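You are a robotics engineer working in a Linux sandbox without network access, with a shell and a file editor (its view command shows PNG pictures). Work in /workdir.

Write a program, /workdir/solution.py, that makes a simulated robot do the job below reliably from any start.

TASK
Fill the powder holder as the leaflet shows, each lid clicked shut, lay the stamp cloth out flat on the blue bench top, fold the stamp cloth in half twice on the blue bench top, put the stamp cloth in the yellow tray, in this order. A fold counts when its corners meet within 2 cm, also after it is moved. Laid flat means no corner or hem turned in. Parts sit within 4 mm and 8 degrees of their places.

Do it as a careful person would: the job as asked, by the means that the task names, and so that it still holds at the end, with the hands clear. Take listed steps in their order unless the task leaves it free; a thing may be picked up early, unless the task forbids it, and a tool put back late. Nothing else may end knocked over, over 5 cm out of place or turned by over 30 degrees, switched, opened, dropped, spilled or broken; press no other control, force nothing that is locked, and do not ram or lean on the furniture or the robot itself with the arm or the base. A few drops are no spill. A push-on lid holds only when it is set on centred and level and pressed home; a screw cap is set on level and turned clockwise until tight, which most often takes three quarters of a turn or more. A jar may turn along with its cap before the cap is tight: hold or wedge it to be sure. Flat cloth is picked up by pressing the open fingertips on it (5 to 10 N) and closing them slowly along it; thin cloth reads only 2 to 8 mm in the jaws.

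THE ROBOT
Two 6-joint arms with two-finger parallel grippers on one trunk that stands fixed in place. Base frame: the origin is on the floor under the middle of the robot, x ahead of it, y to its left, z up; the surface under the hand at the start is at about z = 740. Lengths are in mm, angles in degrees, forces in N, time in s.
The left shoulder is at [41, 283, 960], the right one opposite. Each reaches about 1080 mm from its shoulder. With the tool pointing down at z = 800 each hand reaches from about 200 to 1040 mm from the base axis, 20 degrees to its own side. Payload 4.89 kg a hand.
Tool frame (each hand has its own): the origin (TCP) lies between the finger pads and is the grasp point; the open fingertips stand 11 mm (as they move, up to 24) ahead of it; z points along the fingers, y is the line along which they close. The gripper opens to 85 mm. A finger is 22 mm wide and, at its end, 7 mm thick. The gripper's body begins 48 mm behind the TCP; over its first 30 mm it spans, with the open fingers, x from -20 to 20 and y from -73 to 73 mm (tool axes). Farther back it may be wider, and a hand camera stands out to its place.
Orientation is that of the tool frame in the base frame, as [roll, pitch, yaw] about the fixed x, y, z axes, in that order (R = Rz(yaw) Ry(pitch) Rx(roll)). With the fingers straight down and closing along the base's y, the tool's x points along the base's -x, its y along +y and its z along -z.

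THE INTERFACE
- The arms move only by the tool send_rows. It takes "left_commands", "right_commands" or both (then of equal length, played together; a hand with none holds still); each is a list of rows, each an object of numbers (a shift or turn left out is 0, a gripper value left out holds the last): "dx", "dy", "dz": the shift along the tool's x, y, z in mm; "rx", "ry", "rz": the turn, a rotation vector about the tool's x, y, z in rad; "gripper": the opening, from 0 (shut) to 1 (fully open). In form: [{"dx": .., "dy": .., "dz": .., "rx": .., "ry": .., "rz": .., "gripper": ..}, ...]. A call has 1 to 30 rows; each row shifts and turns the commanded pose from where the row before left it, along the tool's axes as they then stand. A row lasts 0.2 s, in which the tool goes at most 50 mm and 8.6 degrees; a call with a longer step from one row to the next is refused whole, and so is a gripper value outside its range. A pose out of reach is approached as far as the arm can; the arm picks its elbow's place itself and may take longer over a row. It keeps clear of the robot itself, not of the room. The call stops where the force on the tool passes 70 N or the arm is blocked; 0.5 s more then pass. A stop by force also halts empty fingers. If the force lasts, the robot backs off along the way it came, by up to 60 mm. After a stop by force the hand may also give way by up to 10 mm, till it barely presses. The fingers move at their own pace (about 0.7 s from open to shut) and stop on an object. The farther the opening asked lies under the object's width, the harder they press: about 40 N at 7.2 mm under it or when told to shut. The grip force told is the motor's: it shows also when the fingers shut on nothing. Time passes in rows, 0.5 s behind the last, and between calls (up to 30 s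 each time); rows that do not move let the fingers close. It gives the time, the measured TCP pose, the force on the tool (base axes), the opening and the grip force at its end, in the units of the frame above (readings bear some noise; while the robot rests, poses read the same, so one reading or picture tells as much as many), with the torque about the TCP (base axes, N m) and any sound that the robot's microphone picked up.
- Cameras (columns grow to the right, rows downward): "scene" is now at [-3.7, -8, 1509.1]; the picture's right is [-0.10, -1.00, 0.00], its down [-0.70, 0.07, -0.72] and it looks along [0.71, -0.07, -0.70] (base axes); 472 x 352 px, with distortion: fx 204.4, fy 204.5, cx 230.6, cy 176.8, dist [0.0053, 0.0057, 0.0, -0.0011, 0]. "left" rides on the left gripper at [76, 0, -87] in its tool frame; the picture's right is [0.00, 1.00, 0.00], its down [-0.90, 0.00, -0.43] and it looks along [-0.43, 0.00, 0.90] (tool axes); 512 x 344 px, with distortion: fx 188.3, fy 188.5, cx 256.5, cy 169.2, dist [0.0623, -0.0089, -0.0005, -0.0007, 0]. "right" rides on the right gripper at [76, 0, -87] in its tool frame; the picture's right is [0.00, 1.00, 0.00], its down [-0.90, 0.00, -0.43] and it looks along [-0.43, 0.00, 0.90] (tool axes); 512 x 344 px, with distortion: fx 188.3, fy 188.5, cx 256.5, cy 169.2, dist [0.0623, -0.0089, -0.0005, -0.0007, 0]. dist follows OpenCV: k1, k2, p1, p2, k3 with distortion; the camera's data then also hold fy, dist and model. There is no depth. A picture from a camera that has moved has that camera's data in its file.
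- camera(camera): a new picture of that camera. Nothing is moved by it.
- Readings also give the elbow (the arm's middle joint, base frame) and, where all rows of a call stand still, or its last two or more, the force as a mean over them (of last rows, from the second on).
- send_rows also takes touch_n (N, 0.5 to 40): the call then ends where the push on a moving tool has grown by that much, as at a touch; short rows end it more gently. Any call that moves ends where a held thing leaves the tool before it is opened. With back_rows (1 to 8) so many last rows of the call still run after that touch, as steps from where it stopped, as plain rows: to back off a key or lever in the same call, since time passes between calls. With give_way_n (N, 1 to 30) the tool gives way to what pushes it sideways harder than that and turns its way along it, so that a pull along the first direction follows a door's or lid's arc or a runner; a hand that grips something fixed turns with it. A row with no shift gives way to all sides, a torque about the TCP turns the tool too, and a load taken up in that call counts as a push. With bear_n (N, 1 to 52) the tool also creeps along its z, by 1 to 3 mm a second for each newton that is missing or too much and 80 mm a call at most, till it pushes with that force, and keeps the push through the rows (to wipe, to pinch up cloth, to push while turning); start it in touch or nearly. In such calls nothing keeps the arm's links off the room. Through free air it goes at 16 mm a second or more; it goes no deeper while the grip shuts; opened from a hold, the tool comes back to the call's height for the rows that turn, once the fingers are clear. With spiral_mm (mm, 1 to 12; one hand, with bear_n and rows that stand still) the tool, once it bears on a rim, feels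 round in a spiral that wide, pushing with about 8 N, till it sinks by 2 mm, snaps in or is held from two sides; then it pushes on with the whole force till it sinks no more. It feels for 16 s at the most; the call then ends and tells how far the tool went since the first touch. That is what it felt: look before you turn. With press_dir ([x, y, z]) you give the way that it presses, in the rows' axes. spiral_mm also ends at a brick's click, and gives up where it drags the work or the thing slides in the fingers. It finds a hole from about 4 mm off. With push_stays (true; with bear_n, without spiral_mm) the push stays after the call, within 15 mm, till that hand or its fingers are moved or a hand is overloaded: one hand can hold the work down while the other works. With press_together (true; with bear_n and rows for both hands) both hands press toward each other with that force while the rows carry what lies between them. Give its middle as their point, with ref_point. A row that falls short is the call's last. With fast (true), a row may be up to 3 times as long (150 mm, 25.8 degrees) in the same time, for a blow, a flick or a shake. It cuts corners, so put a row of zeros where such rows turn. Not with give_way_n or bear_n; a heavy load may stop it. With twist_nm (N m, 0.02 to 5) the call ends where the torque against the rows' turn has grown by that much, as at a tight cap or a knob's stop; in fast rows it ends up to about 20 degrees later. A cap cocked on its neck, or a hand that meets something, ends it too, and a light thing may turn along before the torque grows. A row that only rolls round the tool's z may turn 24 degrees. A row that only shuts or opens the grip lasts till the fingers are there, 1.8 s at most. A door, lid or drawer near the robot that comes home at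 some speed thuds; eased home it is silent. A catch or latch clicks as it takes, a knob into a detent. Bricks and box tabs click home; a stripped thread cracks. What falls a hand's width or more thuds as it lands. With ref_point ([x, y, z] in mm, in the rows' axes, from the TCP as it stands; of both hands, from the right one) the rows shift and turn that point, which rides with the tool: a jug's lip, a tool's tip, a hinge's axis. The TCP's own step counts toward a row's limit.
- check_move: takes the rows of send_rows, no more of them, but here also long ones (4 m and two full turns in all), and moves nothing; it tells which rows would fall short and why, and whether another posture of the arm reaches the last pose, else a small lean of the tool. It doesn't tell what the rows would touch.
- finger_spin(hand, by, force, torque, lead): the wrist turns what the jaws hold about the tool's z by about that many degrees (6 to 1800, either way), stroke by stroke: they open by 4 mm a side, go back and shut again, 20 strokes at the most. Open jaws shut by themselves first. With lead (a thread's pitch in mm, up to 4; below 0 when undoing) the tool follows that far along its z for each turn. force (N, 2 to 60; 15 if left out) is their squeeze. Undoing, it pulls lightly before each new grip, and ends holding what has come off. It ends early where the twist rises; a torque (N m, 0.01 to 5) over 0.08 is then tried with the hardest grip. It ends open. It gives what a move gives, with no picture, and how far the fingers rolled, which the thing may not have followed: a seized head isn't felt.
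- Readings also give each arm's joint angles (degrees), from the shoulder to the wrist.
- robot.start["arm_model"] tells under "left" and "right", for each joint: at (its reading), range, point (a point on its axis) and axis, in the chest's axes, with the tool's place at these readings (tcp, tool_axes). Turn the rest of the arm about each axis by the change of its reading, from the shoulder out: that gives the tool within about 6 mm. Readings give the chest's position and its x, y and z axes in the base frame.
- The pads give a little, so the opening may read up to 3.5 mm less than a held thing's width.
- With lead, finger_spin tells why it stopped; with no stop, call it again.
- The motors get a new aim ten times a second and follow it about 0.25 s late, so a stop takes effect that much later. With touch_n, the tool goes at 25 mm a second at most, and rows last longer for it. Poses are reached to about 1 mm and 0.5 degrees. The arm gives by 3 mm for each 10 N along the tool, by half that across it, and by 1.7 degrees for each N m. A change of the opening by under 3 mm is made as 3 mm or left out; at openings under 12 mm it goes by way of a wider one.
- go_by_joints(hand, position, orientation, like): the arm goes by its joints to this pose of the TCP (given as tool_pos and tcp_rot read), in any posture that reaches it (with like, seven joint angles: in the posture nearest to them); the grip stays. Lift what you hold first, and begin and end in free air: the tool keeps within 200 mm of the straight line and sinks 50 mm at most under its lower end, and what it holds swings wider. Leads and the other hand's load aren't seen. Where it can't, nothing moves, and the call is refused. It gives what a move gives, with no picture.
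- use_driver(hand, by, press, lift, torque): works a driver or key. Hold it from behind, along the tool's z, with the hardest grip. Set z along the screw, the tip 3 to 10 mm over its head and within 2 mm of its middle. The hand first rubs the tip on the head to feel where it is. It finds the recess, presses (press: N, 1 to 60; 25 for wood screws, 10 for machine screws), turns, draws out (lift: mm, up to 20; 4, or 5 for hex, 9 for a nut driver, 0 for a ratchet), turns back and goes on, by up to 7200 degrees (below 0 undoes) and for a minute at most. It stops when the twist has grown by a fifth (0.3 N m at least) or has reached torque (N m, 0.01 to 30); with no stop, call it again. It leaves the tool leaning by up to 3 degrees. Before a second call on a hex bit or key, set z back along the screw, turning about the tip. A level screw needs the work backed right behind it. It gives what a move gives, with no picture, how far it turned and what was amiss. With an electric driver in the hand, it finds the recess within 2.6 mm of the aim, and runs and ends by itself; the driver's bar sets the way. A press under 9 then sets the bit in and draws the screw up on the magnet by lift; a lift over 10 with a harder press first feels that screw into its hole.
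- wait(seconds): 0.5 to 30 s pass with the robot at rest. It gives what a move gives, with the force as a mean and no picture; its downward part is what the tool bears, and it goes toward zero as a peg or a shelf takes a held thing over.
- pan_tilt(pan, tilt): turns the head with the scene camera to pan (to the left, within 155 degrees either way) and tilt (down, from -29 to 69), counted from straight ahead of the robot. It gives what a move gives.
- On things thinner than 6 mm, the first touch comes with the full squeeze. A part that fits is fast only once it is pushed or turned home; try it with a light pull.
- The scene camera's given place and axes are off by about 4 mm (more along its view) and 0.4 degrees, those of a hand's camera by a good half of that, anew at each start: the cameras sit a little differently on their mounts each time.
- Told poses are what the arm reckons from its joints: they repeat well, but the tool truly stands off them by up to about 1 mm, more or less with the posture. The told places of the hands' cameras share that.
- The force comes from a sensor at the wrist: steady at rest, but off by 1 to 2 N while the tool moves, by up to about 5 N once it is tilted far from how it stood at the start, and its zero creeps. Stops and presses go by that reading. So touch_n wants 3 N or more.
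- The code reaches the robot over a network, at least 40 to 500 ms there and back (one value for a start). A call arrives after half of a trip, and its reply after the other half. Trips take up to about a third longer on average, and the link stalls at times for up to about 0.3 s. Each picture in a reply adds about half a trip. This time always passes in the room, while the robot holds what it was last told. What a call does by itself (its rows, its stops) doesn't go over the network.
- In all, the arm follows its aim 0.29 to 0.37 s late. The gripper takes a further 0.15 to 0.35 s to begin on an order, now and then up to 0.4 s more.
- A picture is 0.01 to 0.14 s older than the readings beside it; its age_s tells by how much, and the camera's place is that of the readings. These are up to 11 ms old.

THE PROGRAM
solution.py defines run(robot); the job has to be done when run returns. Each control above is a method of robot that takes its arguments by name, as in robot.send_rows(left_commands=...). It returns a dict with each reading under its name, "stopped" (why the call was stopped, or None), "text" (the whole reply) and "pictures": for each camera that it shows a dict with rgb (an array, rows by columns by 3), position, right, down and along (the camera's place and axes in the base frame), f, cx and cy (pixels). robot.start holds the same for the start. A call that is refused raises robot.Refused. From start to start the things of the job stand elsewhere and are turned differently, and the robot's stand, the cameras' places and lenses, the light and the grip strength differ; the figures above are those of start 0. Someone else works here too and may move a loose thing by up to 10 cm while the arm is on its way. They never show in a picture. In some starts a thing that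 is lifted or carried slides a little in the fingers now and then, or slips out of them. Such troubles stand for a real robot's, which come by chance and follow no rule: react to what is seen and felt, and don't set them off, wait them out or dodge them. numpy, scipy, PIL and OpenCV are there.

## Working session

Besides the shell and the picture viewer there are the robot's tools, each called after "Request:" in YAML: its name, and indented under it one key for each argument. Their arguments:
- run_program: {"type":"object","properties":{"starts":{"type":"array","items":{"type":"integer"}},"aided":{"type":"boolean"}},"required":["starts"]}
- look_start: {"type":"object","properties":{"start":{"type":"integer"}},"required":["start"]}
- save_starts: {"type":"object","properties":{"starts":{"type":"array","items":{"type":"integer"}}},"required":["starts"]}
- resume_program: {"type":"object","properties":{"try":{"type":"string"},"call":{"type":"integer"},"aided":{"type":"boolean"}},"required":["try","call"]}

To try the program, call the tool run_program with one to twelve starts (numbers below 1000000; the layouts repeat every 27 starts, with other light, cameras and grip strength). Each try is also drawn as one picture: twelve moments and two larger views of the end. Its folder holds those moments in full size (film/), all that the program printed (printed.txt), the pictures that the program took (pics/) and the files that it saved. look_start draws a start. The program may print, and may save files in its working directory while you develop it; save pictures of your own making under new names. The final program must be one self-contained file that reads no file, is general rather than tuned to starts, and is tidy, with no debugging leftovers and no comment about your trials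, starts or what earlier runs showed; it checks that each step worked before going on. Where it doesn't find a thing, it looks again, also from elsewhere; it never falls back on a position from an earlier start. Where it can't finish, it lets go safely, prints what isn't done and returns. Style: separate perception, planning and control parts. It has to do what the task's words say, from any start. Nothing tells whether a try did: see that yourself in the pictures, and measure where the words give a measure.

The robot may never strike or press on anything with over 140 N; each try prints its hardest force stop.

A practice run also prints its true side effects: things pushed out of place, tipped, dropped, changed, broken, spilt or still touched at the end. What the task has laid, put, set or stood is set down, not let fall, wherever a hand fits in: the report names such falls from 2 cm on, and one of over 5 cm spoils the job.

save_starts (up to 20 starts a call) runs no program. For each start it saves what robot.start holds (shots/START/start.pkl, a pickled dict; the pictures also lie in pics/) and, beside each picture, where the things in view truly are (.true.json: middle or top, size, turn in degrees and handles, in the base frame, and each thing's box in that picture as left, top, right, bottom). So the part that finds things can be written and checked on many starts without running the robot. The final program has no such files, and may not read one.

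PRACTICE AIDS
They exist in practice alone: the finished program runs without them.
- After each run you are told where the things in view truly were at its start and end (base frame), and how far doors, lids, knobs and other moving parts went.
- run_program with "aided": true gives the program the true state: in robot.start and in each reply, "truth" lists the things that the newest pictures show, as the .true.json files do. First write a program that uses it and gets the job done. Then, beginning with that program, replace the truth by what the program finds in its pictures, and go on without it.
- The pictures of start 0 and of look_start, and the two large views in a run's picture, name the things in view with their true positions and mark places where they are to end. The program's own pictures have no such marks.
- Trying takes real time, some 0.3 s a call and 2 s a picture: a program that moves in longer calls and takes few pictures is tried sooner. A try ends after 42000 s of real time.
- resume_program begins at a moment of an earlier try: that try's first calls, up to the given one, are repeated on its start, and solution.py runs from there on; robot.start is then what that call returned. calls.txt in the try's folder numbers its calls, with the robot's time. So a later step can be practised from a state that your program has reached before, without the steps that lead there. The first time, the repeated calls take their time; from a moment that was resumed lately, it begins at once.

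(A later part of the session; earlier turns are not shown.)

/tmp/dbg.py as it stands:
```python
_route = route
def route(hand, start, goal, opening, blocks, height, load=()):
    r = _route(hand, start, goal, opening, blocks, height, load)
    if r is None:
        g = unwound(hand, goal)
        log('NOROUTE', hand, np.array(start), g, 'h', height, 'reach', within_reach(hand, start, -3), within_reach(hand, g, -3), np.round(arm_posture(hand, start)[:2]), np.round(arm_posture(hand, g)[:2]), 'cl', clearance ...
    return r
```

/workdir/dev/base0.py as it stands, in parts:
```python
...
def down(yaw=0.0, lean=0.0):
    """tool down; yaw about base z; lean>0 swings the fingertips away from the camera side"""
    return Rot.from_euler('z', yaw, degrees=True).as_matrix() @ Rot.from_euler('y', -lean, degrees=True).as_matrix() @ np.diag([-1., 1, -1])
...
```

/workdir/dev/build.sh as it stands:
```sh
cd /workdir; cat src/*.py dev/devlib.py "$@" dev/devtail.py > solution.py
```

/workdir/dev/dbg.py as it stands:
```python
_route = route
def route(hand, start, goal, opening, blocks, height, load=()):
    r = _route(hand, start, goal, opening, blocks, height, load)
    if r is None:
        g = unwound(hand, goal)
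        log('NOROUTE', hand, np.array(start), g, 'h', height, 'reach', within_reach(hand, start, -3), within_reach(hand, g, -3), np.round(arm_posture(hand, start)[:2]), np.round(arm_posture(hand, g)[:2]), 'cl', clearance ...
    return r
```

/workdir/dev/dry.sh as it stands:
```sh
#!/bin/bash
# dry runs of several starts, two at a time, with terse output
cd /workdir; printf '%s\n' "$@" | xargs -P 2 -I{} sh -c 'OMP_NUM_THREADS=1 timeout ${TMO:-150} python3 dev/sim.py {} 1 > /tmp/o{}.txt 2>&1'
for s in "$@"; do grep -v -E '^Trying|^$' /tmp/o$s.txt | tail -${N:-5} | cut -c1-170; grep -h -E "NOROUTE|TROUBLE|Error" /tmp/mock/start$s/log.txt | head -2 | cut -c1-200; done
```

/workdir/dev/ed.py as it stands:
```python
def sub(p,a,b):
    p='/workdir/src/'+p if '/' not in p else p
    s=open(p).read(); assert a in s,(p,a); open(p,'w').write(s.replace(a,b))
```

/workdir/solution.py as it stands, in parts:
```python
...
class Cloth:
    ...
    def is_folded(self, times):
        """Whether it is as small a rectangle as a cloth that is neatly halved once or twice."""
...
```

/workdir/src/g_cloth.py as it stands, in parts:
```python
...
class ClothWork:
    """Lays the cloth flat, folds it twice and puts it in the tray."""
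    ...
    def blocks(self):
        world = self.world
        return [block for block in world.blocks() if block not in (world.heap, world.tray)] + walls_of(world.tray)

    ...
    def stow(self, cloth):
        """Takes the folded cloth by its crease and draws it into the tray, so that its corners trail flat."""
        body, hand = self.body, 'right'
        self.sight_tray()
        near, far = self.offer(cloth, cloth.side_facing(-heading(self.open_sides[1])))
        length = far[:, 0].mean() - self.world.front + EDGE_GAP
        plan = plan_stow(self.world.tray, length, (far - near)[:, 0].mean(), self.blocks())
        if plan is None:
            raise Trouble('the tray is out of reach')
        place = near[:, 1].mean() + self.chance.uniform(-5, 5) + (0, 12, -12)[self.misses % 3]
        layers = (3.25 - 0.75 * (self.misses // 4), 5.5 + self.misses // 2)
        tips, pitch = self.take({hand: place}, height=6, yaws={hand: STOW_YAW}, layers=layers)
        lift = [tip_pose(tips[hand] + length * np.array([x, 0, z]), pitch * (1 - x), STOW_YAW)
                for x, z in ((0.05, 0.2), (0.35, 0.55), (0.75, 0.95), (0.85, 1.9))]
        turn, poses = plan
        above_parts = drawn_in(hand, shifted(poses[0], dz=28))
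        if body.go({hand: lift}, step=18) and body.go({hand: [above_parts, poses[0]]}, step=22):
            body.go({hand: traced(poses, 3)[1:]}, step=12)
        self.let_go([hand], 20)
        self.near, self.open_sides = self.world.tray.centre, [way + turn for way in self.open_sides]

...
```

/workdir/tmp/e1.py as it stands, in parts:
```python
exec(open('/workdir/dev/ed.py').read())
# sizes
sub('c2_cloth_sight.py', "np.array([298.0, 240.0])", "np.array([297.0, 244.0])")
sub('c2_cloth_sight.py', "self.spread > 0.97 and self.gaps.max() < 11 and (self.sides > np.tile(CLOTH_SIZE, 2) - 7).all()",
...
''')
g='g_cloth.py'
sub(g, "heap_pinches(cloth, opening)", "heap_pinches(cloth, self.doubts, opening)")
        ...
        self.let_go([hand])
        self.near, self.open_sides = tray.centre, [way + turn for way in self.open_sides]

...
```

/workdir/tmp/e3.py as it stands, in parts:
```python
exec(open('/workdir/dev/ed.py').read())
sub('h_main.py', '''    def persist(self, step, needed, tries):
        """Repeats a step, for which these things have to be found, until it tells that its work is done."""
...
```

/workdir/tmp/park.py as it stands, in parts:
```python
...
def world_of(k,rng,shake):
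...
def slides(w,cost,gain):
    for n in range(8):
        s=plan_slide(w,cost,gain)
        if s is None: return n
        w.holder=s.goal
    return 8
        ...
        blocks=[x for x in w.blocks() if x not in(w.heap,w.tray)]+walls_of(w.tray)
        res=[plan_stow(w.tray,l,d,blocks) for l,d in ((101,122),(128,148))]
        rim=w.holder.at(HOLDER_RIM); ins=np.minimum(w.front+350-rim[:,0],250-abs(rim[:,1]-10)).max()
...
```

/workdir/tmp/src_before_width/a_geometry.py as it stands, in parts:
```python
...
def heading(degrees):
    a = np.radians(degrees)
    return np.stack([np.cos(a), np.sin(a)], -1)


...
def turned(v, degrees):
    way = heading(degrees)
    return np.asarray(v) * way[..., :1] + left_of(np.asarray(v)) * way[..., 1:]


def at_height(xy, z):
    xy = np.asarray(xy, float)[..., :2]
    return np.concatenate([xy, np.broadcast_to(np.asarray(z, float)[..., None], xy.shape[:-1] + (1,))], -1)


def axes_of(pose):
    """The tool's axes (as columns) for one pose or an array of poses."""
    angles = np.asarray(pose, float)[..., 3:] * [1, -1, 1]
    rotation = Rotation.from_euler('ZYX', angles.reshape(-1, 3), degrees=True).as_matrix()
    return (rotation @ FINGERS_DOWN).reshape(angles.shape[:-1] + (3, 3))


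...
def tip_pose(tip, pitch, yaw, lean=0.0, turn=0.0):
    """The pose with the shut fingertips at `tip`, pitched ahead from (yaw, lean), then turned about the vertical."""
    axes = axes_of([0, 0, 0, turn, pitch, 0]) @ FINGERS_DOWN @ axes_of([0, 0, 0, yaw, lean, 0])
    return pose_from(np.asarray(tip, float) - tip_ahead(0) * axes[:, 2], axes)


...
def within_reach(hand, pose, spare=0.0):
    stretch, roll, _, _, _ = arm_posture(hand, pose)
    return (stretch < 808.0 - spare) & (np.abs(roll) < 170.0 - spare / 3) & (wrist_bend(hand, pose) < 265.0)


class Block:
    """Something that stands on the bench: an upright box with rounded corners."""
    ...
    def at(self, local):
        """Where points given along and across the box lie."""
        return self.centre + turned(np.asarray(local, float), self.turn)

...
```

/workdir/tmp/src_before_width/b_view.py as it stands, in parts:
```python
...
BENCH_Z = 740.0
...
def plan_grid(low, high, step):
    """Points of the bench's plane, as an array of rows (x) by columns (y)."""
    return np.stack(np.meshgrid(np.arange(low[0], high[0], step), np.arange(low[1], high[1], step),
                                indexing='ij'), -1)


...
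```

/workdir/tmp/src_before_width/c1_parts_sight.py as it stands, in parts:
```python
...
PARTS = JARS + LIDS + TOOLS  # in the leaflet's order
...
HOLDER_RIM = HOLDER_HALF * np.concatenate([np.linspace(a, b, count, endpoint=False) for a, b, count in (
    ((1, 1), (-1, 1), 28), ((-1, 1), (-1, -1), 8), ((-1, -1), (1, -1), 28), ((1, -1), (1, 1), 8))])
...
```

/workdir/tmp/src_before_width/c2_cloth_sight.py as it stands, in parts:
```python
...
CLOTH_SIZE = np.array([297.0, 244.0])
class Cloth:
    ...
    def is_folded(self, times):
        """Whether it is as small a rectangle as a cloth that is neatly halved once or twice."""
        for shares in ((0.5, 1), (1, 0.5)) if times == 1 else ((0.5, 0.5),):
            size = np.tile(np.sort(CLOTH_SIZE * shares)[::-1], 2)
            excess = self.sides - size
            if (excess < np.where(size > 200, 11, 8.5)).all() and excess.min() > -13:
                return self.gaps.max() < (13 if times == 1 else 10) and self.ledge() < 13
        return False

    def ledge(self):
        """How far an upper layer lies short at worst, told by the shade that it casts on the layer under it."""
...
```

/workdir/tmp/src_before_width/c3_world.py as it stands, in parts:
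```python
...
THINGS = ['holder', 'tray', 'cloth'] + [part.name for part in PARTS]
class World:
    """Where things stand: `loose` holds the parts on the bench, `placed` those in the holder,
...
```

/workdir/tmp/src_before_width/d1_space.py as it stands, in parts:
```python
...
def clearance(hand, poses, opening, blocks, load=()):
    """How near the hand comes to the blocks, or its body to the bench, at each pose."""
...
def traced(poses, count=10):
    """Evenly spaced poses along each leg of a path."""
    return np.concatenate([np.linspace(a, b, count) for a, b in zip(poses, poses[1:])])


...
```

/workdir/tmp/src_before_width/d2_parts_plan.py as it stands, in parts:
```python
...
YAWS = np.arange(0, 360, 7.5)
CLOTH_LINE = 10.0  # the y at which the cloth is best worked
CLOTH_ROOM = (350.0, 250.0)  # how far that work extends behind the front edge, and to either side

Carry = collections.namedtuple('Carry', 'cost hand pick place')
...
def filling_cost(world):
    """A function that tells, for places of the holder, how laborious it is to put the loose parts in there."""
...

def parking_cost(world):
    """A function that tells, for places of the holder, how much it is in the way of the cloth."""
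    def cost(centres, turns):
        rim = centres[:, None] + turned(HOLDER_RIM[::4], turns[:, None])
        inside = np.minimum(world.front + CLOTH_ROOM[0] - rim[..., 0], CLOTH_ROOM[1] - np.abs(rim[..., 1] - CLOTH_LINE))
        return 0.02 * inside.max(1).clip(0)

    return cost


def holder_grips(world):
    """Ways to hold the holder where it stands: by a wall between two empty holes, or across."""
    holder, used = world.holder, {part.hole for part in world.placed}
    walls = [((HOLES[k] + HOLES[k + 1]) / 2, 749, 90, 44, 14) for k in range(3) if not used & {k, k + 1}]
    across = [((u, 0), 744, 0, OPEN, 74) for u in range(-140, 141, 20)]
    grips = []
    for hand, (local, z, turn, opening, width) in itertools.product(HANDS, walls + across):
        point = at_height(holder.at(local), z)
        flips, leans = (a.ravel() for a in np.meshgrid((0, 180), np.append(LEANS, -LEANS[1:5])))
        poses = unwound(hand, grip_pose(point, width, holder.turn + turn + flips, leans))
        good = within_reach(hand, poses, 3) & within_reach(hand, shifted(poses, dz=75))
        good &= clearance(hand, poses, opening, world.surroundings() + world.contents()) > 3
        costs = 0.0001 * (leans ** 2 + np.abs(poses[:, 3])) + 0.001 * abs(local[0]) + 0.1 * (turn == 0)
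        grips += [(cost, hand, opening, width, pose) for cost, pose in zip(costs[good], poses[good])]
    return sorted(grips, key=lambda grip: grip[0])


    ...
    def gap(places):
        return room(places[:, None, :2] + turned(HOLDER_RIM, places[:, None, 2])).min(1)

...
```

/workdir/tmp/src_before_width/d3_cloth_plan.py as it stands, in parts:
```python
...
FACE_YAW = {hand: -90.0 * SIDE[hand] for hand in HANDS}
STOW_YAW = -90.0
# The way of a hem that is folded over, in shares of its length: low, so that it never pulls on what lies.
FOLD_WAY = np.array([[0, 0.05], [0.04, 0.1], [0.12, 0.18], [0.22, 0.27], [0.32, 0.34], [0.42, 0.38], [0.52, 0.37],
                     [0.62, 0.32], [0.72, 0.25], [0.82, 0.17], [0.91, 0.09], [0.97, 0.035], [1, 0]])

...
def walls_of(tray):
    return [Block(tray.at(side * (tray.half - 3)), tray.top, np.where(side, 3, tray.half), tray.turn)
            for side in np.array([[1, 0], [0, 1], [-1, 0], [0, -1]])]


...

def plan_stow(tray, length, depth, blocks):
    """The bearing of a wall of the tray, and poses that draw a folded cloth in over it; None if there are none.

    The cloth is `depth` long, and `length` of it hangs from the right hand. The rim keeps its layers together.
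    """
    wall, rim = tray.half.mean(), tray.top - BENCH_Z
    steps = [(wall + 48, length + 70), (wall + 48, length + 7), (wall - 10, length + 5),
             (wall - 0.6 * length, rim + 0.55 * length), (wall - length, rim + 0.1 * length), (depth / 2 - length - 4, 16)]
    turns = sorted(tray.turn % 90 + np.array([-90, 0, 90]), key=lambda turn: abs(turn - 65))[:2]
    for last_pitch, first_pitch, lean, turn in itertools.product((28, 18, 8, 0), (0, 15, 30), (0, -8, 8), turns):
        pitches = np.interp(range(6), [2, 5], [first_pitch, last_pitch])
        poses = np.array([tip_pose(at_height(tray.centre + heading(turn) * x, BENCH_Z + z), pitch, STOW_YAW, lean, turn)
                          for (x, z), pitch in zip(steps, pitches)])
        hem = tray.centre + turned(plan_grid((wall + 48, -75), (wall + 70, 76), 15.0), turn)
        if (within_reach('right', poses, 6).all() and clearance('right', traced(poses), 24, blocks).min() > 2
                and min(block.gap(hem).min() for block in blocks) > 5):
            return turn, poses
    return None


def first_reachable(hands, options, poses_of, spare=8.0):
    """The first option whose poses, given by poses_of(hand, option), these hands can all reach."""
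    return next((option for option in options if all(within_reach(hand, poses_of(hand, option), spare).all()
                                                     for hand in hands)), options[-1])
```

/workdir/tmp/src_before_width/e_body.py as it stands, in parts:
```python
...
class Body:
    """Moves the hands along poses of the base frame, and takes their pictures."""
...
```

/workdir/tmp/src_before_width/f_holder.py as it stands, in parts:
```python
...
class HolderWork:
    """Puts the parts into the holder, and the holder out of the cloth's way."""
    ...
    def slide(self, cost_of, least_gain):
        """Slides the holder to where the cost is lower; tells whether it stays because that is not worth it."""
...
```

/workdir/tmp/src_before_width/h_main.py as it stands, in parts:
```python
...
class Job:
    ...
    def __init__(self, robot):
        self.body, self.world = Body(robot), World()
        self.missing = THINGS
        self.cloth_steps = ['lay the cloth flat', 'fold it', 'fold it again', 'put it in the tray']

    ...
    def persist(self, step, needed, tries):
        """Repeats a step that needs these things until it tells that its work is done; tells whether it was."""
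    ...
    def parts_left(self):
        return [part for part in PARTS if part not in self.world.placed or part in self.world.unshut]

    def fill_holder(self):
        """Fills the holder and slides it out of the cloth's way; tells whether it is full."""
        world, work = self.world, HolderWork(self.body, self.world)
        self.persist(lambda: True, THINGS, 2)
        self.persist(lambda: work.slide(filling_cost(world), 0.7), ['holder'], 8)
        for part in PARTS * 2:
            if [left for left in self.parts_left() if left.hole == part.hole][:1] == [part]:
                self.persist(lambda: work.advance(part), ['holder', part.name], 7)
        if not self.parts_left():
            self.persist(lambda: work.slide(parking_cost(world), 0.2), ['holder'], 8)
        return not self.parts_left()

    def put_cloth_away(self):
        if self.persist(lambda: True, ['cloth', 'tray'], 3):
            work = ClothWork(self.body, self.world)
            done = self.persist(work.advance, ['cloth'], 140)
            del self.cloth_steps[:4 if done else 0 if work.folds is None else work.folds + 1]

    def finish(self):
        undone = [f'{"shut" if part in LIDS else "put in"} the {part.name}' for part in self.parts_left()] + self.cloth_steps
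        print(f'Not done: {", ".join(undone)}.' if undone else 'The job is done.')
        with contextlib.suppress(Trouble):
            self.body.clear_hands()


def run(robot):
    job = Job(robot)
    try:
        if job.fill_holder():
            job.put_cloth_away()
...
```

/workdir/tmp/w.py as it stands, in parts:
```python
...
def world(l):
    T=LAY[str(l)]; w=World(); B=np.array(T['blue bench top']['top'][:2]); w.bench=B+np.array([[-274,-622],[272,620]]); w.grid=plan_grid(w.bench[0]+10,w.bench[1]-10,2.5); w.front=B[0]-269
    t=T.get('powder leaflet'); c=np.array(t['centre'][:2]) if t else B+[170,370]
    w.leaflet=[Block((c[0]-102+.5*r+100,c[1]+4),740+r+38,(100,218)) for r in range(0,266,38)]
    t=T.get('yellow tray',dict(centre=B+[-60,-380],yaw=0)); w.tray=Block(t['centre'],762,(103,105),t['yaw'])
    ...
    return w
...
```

```bash
cd /workdir && cp -r src tmp/src_032 && python3 - <<'E'
exec(open('/workdir/dev/ed.py').read())
import re
s=open('/workdir/src/d3_cloth_plan.py').read()
a=s.index('def plan_stow('); b=s.index('def first_reachable')
s=s[:a]+'''def entries_of(tray):
    """The bearings of the tray's walls, in the order in which they suit for drawing the cloth in over them."""
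    return sorted(tray.turn % 90 + np.arange(-180, 181, 90), key=lambda turn: abs(turn - 65))[:4]


def lane_of(tray, turn):
    """The strip outside that wall on which the hanging cloth comes down."""
    return Block(tray.centre + heading(turn) * (tray.half.mean() + 59), BENCH_Z, (11, 75), turn)


def plan_stow(tray, turns, length, depth, blocks):
    """One of the walls at these bearings, and poses that draw a folded cloth in over it; None if there are none.

    The cloth is `depth` long, and `length` of it hangs from the right hand. The rim keeps its layers together.
    """
    wall, rim = tray.half.mean(), tray.top - BENCH_Z
    steps = [(wall + 48, length + 70), (wall + 48, length + 7), (wall - 10, length + 5),
             (wall - 0.6 * length, rim + 0.55 * length), (wall - length, rim + 0.1 * length), (depth / 2 - length - 4, 16)]
    for last_pitch, first_pitch, lean, turn in itertools.product((28, 18, 8, 0), (0, 15, 30), (0, -8, 8), turns):
        pitches = np.interp(range(6), [2, 5], [first_pitch, last_pitch])
        poses = np.array([tip_pose(at_height(tray.centre + heading(turn) * x, BENCH_Z + z), pitch, STOW_YAW, lean, turn)
                          for (x, z), pitch in zip(steps, pitches)])
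        lane = lane_of(tray, turn)
        hem = lane.at(plan_grid(-lane.half, lane.half + 1, 11.0))
        if (within_reach('right', poses, 6).all() and clearance('right', traced(poses), 24, blocks).min() > 2
                and min(block.gap(hem).min() for block in blocks) > 5):
            return turn, poses
    return None


def parking_cost(world):
    """A function that tells, for places of the holder, how much it is in the way of the cloth."""
    tray, depth = world.tray, CLOTH_SIZE[1] / 2
    lanes = [lane_of(tray, turn) for turn in entries_of(tray)[:2]
             if plan_stow(tray, [turn], depth - 20, depth, walls_of(tray))]

    def cost(centres, turns):
        rim = centres[:, None] + turned(HOLDER_RIM[::4], turns[:, None])
        inside = np.minimum(world.front + CLOTH_ROOM[0] - rim[..., 0], CLOTH_ROOM[1] - np.abs(rim[..., 1] - CLOTH_LINE))
        passage = np.max([lane.gap(rim).min(1) for lane in lanes], 0) if lanes else np.inf
        return 0.02 * inside.max(1).clip(0) + 0.04 * np.maximum(20 - passage, 0)

    return cost


'''+s[b:]
s=s.replace('''STOW_YAW = -90.0
''','''STOW_YAW = -90.0
CLOTH_LINE = 10.0  # the y at which the cloth is best worked
CLOTH_ROOM = (350.0, 250.0)  # how far that work extends behind the front edge, and to either side
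''')
open('/workdir/src/d3_cloth_plan.py','w').write(s)
s=open('/workdir/src/d2_parts_plan.py').read()
a=s.index('def parking_cost('); b=s.index('def holder_grips')
s=s[:a]+s[b:]
s=s.replace('''CLOTH_LINE = 10.0  # the y at which the cloth is best worked
CLOTH_ROOM = (350.0, 250.0)  # how far that work extends behind the front edge, and to either side
''','')
open('/workdir/src/d2_parts_plan.py','w').write(s)
sub('g_cloth.py','''        plan = plan_stow(self.world.tray, length, (far - near)[:, 0].mean(), self.blocks())
''','''        tray, depth = self.world.tray, (far - near)[:, 0].mean()
        plan = (plan_stow(tray, entries_of(tray)[:2], length, depth, self.blocks())
                or plan_stow(tray, entries_of(tray)[2:], length, depth, self.blocks()))
''')
sub('g_cloth.py','self.near, self.open_sides = self.world.tray.centre, [','self.near, self.open_sides = tray.centre, [')
sub('c2_cloth_sight.py','''                return self.gaps.max() < (13 if times == 1 else 10) and self.ledge() < 13
''','''                skew = np.abs(self.sides[:2] - self.sides[2:]).sum()
                return (self.gaps.max() < 13 if times == 1 else self.gaps.max() < 10 and skew < 13) and self.ledge() < 13
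''')
E
grep -n "def plan_grid" -A5 src/b_view.py; grep -n "^HOLDER_RIM" -A2 src/c1_parts_sight.py; grep -n "plan_stow\|parking_cost" dev/*.py | cut -c1-140
```

```text
20:def plan_grid(low, high, step):
21-    """Points of the bench's plane, as an array of rows (x) by columns (y)."""
22-    return np.stack(np.meshgrid(np.arange(low[0], high[0], step), np.arange(low[1], high[1], step),
23-                                indexing='ij'), -1)
24-
25-
19:HOLDER_RIM = HOLDER_HALF * np.concatenate([np.linspace(a, b, count, endpoint=False) for a, b, count in (
20-    ((1, 1), (-1, 1), 28), ((-1, 1), (-1, -1), 8), ((-1, -1), (1, -1), 28), ((1, -1), (1, 1), 8))])
21-HOLES = np.array([[u, 6.0] for u in (-130, -72, -14, 44, 94, 137)])
dev/x20.py:7:    self.persist(lambda: work.slide(parking_cost(self.world), 0.2), ['holder'], 5)
dev/x22.py:21:_pst = plan_stow
dev/x22.py:22:def plan_stow(*a):
```

```bash
cd /workdir && python3 - <<'E'
exec(open('/workdir/dev/ed.py').read())
sub('d3_cloth_plan.py','lane.half + 1, 11.0','lane.half + 1, 7.5')
sub('h_main.py','''        self.body, self.world = Body(robot), World()
''','''        self.body, self.world = Body(robot), World()
        self.holder_work = HolderWork(self.body, self.world)
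''')
sub('h_main.py','''        """Fills the holder and slides it out of the cloth's way; tells whether it is full."""
        world, work = self.world, HolderWork(self.body, self.world)
''','''        """Slides the holder to where it is filled best, and fills it; tells whether it is full."""
        world, work = self.world, self.holder_work
''')
sub('h_main.py','''        if not self.parts_left():
            self.persist(lambda: work.slide(parking_cost(world), 0.2), ['holder'], 8)
        return not self.parts_left()

    def put_cloth_away(self):
        if self.persist(lambda: True, ['cloth', 'tray'], 3):
            work = ClothWork(self.body, self.world)
            done = self.persist(work.advance, ['cloth'], 140)
            del self.cloth_steps[:4 if done else 0 if work.folds is None else work.folds + 1]
''','''        return not self.parts_left()

    def make_room(self):
        """Slides the holder out of the cloth's way."""
        self.persist(lambda: self.holder_work.slide(parking_cost(self.world), 0.2), ['holder', 'tray'], 8)

    def put_cloth_away(self):
        """Works on the cloth, and makes room anew whenever that goes on for long."""
        self.make_room()
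        if not self.persist(lambda: True, ['cloth', 'tray'], 3):
            return
        work = ClothWork(self.body, self.world)
        for _ in range(4):
            if self.persist(work.advance, ['cloth'], 35):
                return self.cloth_steps.clear()
            self.missing = THINGS
            self.make_room()
        del self.cloth_steps[:0 if work.folds is None else work.folds + 1]
''')
E
cat src/*.py > tmp/cand.py
sed -i 's/res=\[plan_stow(w.tray,l,d,blocks) for/res=[plan_stow(w.tray,entries_of(w.tray)[:2],l,d,blocks) or plan_stow(w.tray,entries_of(w.tray)[2:],l,d,blocks) for/' tmp/park.py
(OMP_NUM_THREADS=1 timeout 560 python3 tmp/park.py tmp/cand.py 0 14 > /tmp/pa.txt 2>&1 & OMP_NUM_THREADS=1 timeout 560 python3 tmp/park.py tmp/cand.py 14 27 > /tmp/pb.txt 2>&1; wait); cat /tmp/pa.txt /tmp/pb.txt
```

```text
0 11 in14 -4/28 -4/18      | 11 in0 85/28 85/18       | 11 in0 81/28 81/18      
1 11 in0 67/28 67/18       | 11 in0 66/28 66/18       | 11 in0 46/29 46/20      
2 11 in15 111/28 111/18    | 11 in9 113/28 113/18     | 11 in0 32/29 122/20     
3 11 in3 84/28 84/18       | 11 in5 85/28 85/18       | 11 in13 95/28 95/18     
4 12 in2 -0/28 -0/18       | 21 in0 -0/28 -0/18       | 11 in0 5/28 5/18        
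5 11 in0 102/28 102/18     | 11 in2 101/28 101/18     | 11 in2 87/28 87/18      
6 11 in0 99/28 99/18       | 11 in0 97/28 97/18       | 11 in0 105/29 105/20    
7 11 in1 98/28 98/18       | 11 in6 99/28 99/18       | 11 in0 94/28 94/18      
8 11 in20 -9/28 -9/18      | 11 in21 -9/28 -9/18      | 12 in0 68/29 68/20      
9 11 in0 68/28 68/18       | 11 in0 69/28 69/18       | 11 in0 154/18 154/20    
10 11 in0 61/28 61/18       | 11 in0 60/28 60/18       | 11 in0 52/28 52/18      
11 11 in7 70/28 70/18       | 11 in54 67/28 67/18      | 22 in0 84/28 84/18      
12 11 in1 77/28 77/18       | 11 in8 78/28 78/18       | 11 in6 76/28 76/18      
13 11 in2 102/28 102/18     | 11 in0 102/28 102/18     | 11 in0 92/28 92/18      
14 11 in6 86/28 86/18       | 11 in0 85/28 85/18       | 11 in3 79/28 79/18      
15 11 in54 107/28 107/18    | 11 in44 105/28 105/18    | 10 in93 94/28 94/18     
16 11 in0 86/28 86/18       | 11 in0 87/28 87/18       | 11 in0 67/28 67/18      
17 11 in4 144/28 144/18     | 11 in0 145/28 145/18     | 11 in13 62/29 62/20     
18 11 in0 85/28 85/18       | 11 in0 83/28 83/18       | 11 in0 83/29 83/20      
19 21 in0 114/29 114/20     | 21 in0 115/29 115/20     | 11 in8 134/8 134/8      
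20 11 in6 98/28 98/18       | 11 in7 99/28 99/18       | 11 in0 93/28 93/18      
21 11 in0 83/28 83/18       | 11 in3 85/28 85/18       | 11 in0 -23/28 -23/20    
22 11 in0 101/28 101/18     | 11 in0 101/28 101/18     | 11 in8 -1/28 -1/18      
23 12 in0 4/28 4/18         | 11 in19 3/28 3/18        | 12 in11 -71/29 -71/20   
24 11 in0 102/28 102/18     | 12 in0 104/28 104/18     | 12 in0 108/28 108/18    
25 01 in0 92/28 92/18       | 01 in0 90/28 90/18       | 01 in0 108/28 108/18    
26 11 in0 101/28 101/18     | 11 in0 100/28 100/18     | 11 in0 91/28 91/18      
```

```bash
cd /workdir && cat > tmp/park2.py <<'E'
import sys; sys.argv=[sys.argv[0],'/workdir/tmp/cand.py']+sys.argv[1:]
src=open('/workdir/tmp/park.py').read().split("if __name__")[0]; exec(src)
for k in map(int,sys.argv[2:]):
    out=[]
    for seed in range(9):
        rng=np.random.default_rng(1000+k*31+seed); w=world_of(k,rng,(0,0,1,1,1,1,1,2,2)[seed])
        a=slides(w,filling_cost(w),.7); w.loose={}; w.placed=list(PARTS); b=slides(w,parking_cost(w),.2)
        w.holder.centre+=rng.normal(size=2)*2; w.tray.centre+=rng.normal(size=2)*2
        blocks=[x for x in w.blocks() if x not in(w.heap,w.tray)]+walls_of(w.tray)
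        res=[plan_stow(w.tray,entries_of(w.tray)[:2],l,d,blocks) or plan_stow(w.tray,entries_of(w.tray)[2:],l,d,blocks) for l,d in ((103,122),)]
        rim=w.holder.at(HOLDER_RIM); ins=np.minimum(w.front+350-rim[:,0],250-abs(rim[:,1]-10)).max()
        def pit(r): return 'NONE' if r is None else f'{r[0]:.0f}/{np.degrees(np.arccos(-axes_of(r[1][-1])[2,2])):.0f}'
        out.append(f'in{max(ins,0):.0f} '+' '.join(map(pit,res)))
    print(k,' | '.join(out),flush=True)
E
(OMP_NUM_THREADS=1 timeout 560 python3 tmp/park2.py 4 0 15 11 > /tmp/pa.txt 2>&1 & OMP_NUM_THREADS=1 timeout 560 python3 tmp/park2.py 8 23 19 17 > /tmp/pb.txt 2>&1; wait); cat /tmp/pa.txt /tmp/pb.txt
```

```text
4 in1 0/28 | in2 1/28 | in8 1/28 | in3 89/28 | in14 -1/28 | in7 -0/28 | in0 92/28 | in5 78/28 | in13 -10/28
0 in13 -3/28 | in11 -6/28 | in0 86/28 | in0 84/28 | in0 85/28 | in0 84/28 | in0 86/28 | in15 -11/28 | in0 -15/29
15 in53 107/28 | in57 105/28 | in42 106/28 | in45 106/28 | in48 104/28 | in44 104/28 | in47 105/28 | in89 108/28 | in41 107/28
11 in7 67/28 | in6 67/28 | in0 68/28 | in9 67/28 | in0 66/28 | in0 67/28 | in8 66/28 | in3 -20/28 | in54 80/28
8 in22 -11/28 | in22 -10/28 | in6 -11/28 | in0 79/28 | in0 -11/28 | in6 -12/28 | in19 -12/28 | in0 71/29 | in6 -14/28
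23 in0 3/28 | in21 3/28 | in7 3/28 | in21 2/28 | in0 4/28 | in18 3/28 | in0 3/28 | in0 107/28 | in8 -5/28
19 in0 25/28 | in0 115/29 | in1 26/28 | in3 115/29 | in0 115/29 | in0 116/29 | in19 26/28 | in9 29/28 | in0 96/8
17 in0 146/28 | in4 145/28 | in0 144/28 | in6 144/28 | in6 145/28 | in0 53/28 | in11 57/28 | in10 149/28 | in13 72/28
```

```bash
cd /workdir && grep -v -E "^[0-9]+ [0-9.]+ s (send_rows|camera)$" runs/032_start678/calls.txt | head; tail -n 3 runs/032_start678/calls.txt; bash dev/build.sh dev/trace.py dev/trace2.py dev/dbg.py dev/x22.py && SKIP=1 TMO=200 N=2 timeout 420 dev/dry.sh 4 8; for s in 4 8; do tail -n 3 /tmp/mock/start$s/log.txt | cut -c1-200; done; cat src/*.py > solution.py;  TMO=250 N=3 timeout 300 dev/dry.sh 4 15
```

```text
326 721.8 s send_rows
327 724.5 s send_rows
328 724.8 s camera
4 calls 3 pics 6 clock 8 cpu 6 placed 10
TypeError: type list doesn't define __round__ method
8 calls 3 pics 6 clock 8 cpu 5 placed 10
TypeError: type list doesn't define __round__ method
TypeError: type list doesn't define __round__ method

END real 5.6
TypeError: type list doesn't define __round__ method

END real 5.3
The job is done.
4 calls 267 pics 61 clock 575 cpu 41 placed 10
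The job is done.
15 calls 266 pics 61 clock 574 cpu 40 placed 10
```

```bash
cd /workdir && sed -n 21,25p dev/x22.py; cat src/*.py > solution.py; cp solution.py tmp/solution_033.py; awk 'length($0)>126 {print FILENAME": "FNR": "length($0)}' src/*.py; python3 - <<'E'
import ast,builtins,re
s=open('/workdir/solution.py').read(); t=ast.parse(s)
defs={n.name for n in ast.walk(t) if isinstance(n,(ast.FunctionDef,ast.ClassDef))}
used={n.id for n in ast.walk(t) if isinstance(n,ast.Name) and isinstance(n.ctx,ast.Load)}|{n.attr for n in ast.walk(t) if isinstance(n,ast.Attribute)}
stored={n.id for n in ast.walk(t) if isinstance(n,ast.Name) and isinstance(n.ctx,ast.Store)}|{a.arg for a in ast.walk(t) if isinstance(a,ast.arg)}
imports={(a.asname or a.name) for n in ast.walk(t) if isinstance(n,(ast.Import,ast.ImportFrom)) for a in n.names}
print('unused',(defs|stored|imports)-used)
print('undefined',{n.id for n in ast.walk(t) if isinstance(n,ast.Name) and isinstance(n.ctx,ast.Load)}-defs-stored-imports-set(dir(builtins))-{h.name for h in ast.walk(t) if isinstance(h,ast.ExceptHandler)})
print(re.findall(r'.*(?:open\(|truth|print\().*',s))
E
```

```text
_pst = plan_stow
def plan_stow(*a):
    r = _pst(*a)
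    if r: NOW['turn'] = r[0]; log('  entry', round(r[0]), 'len', round(a[1]), round(a[2]), r[1][1][3:].round(), r[1][-1][3:].round())
    return r
src/b_view.py: 12: 128
src/d3_cloth_plan.py: 118: 127
src/g_cloth.py: 72: 127
src/g_cloth.py: 208: 129
unused {'run', '_', 'FAR'}
undefined set()
["                print(f'Looking again, as {trouble}.')", '        print(f\'Not done: {", ".join(undone)}.\' if undone else \'The job is done.\')']
```

```bash
cd /workdir && sed -i 's/round(a\[1\]), round(a\[2\])/round(a[2]), round(a[3])/' dev/x22.py && cmp solution.py tmp/solution_033.py
```

```text
(no output)
```

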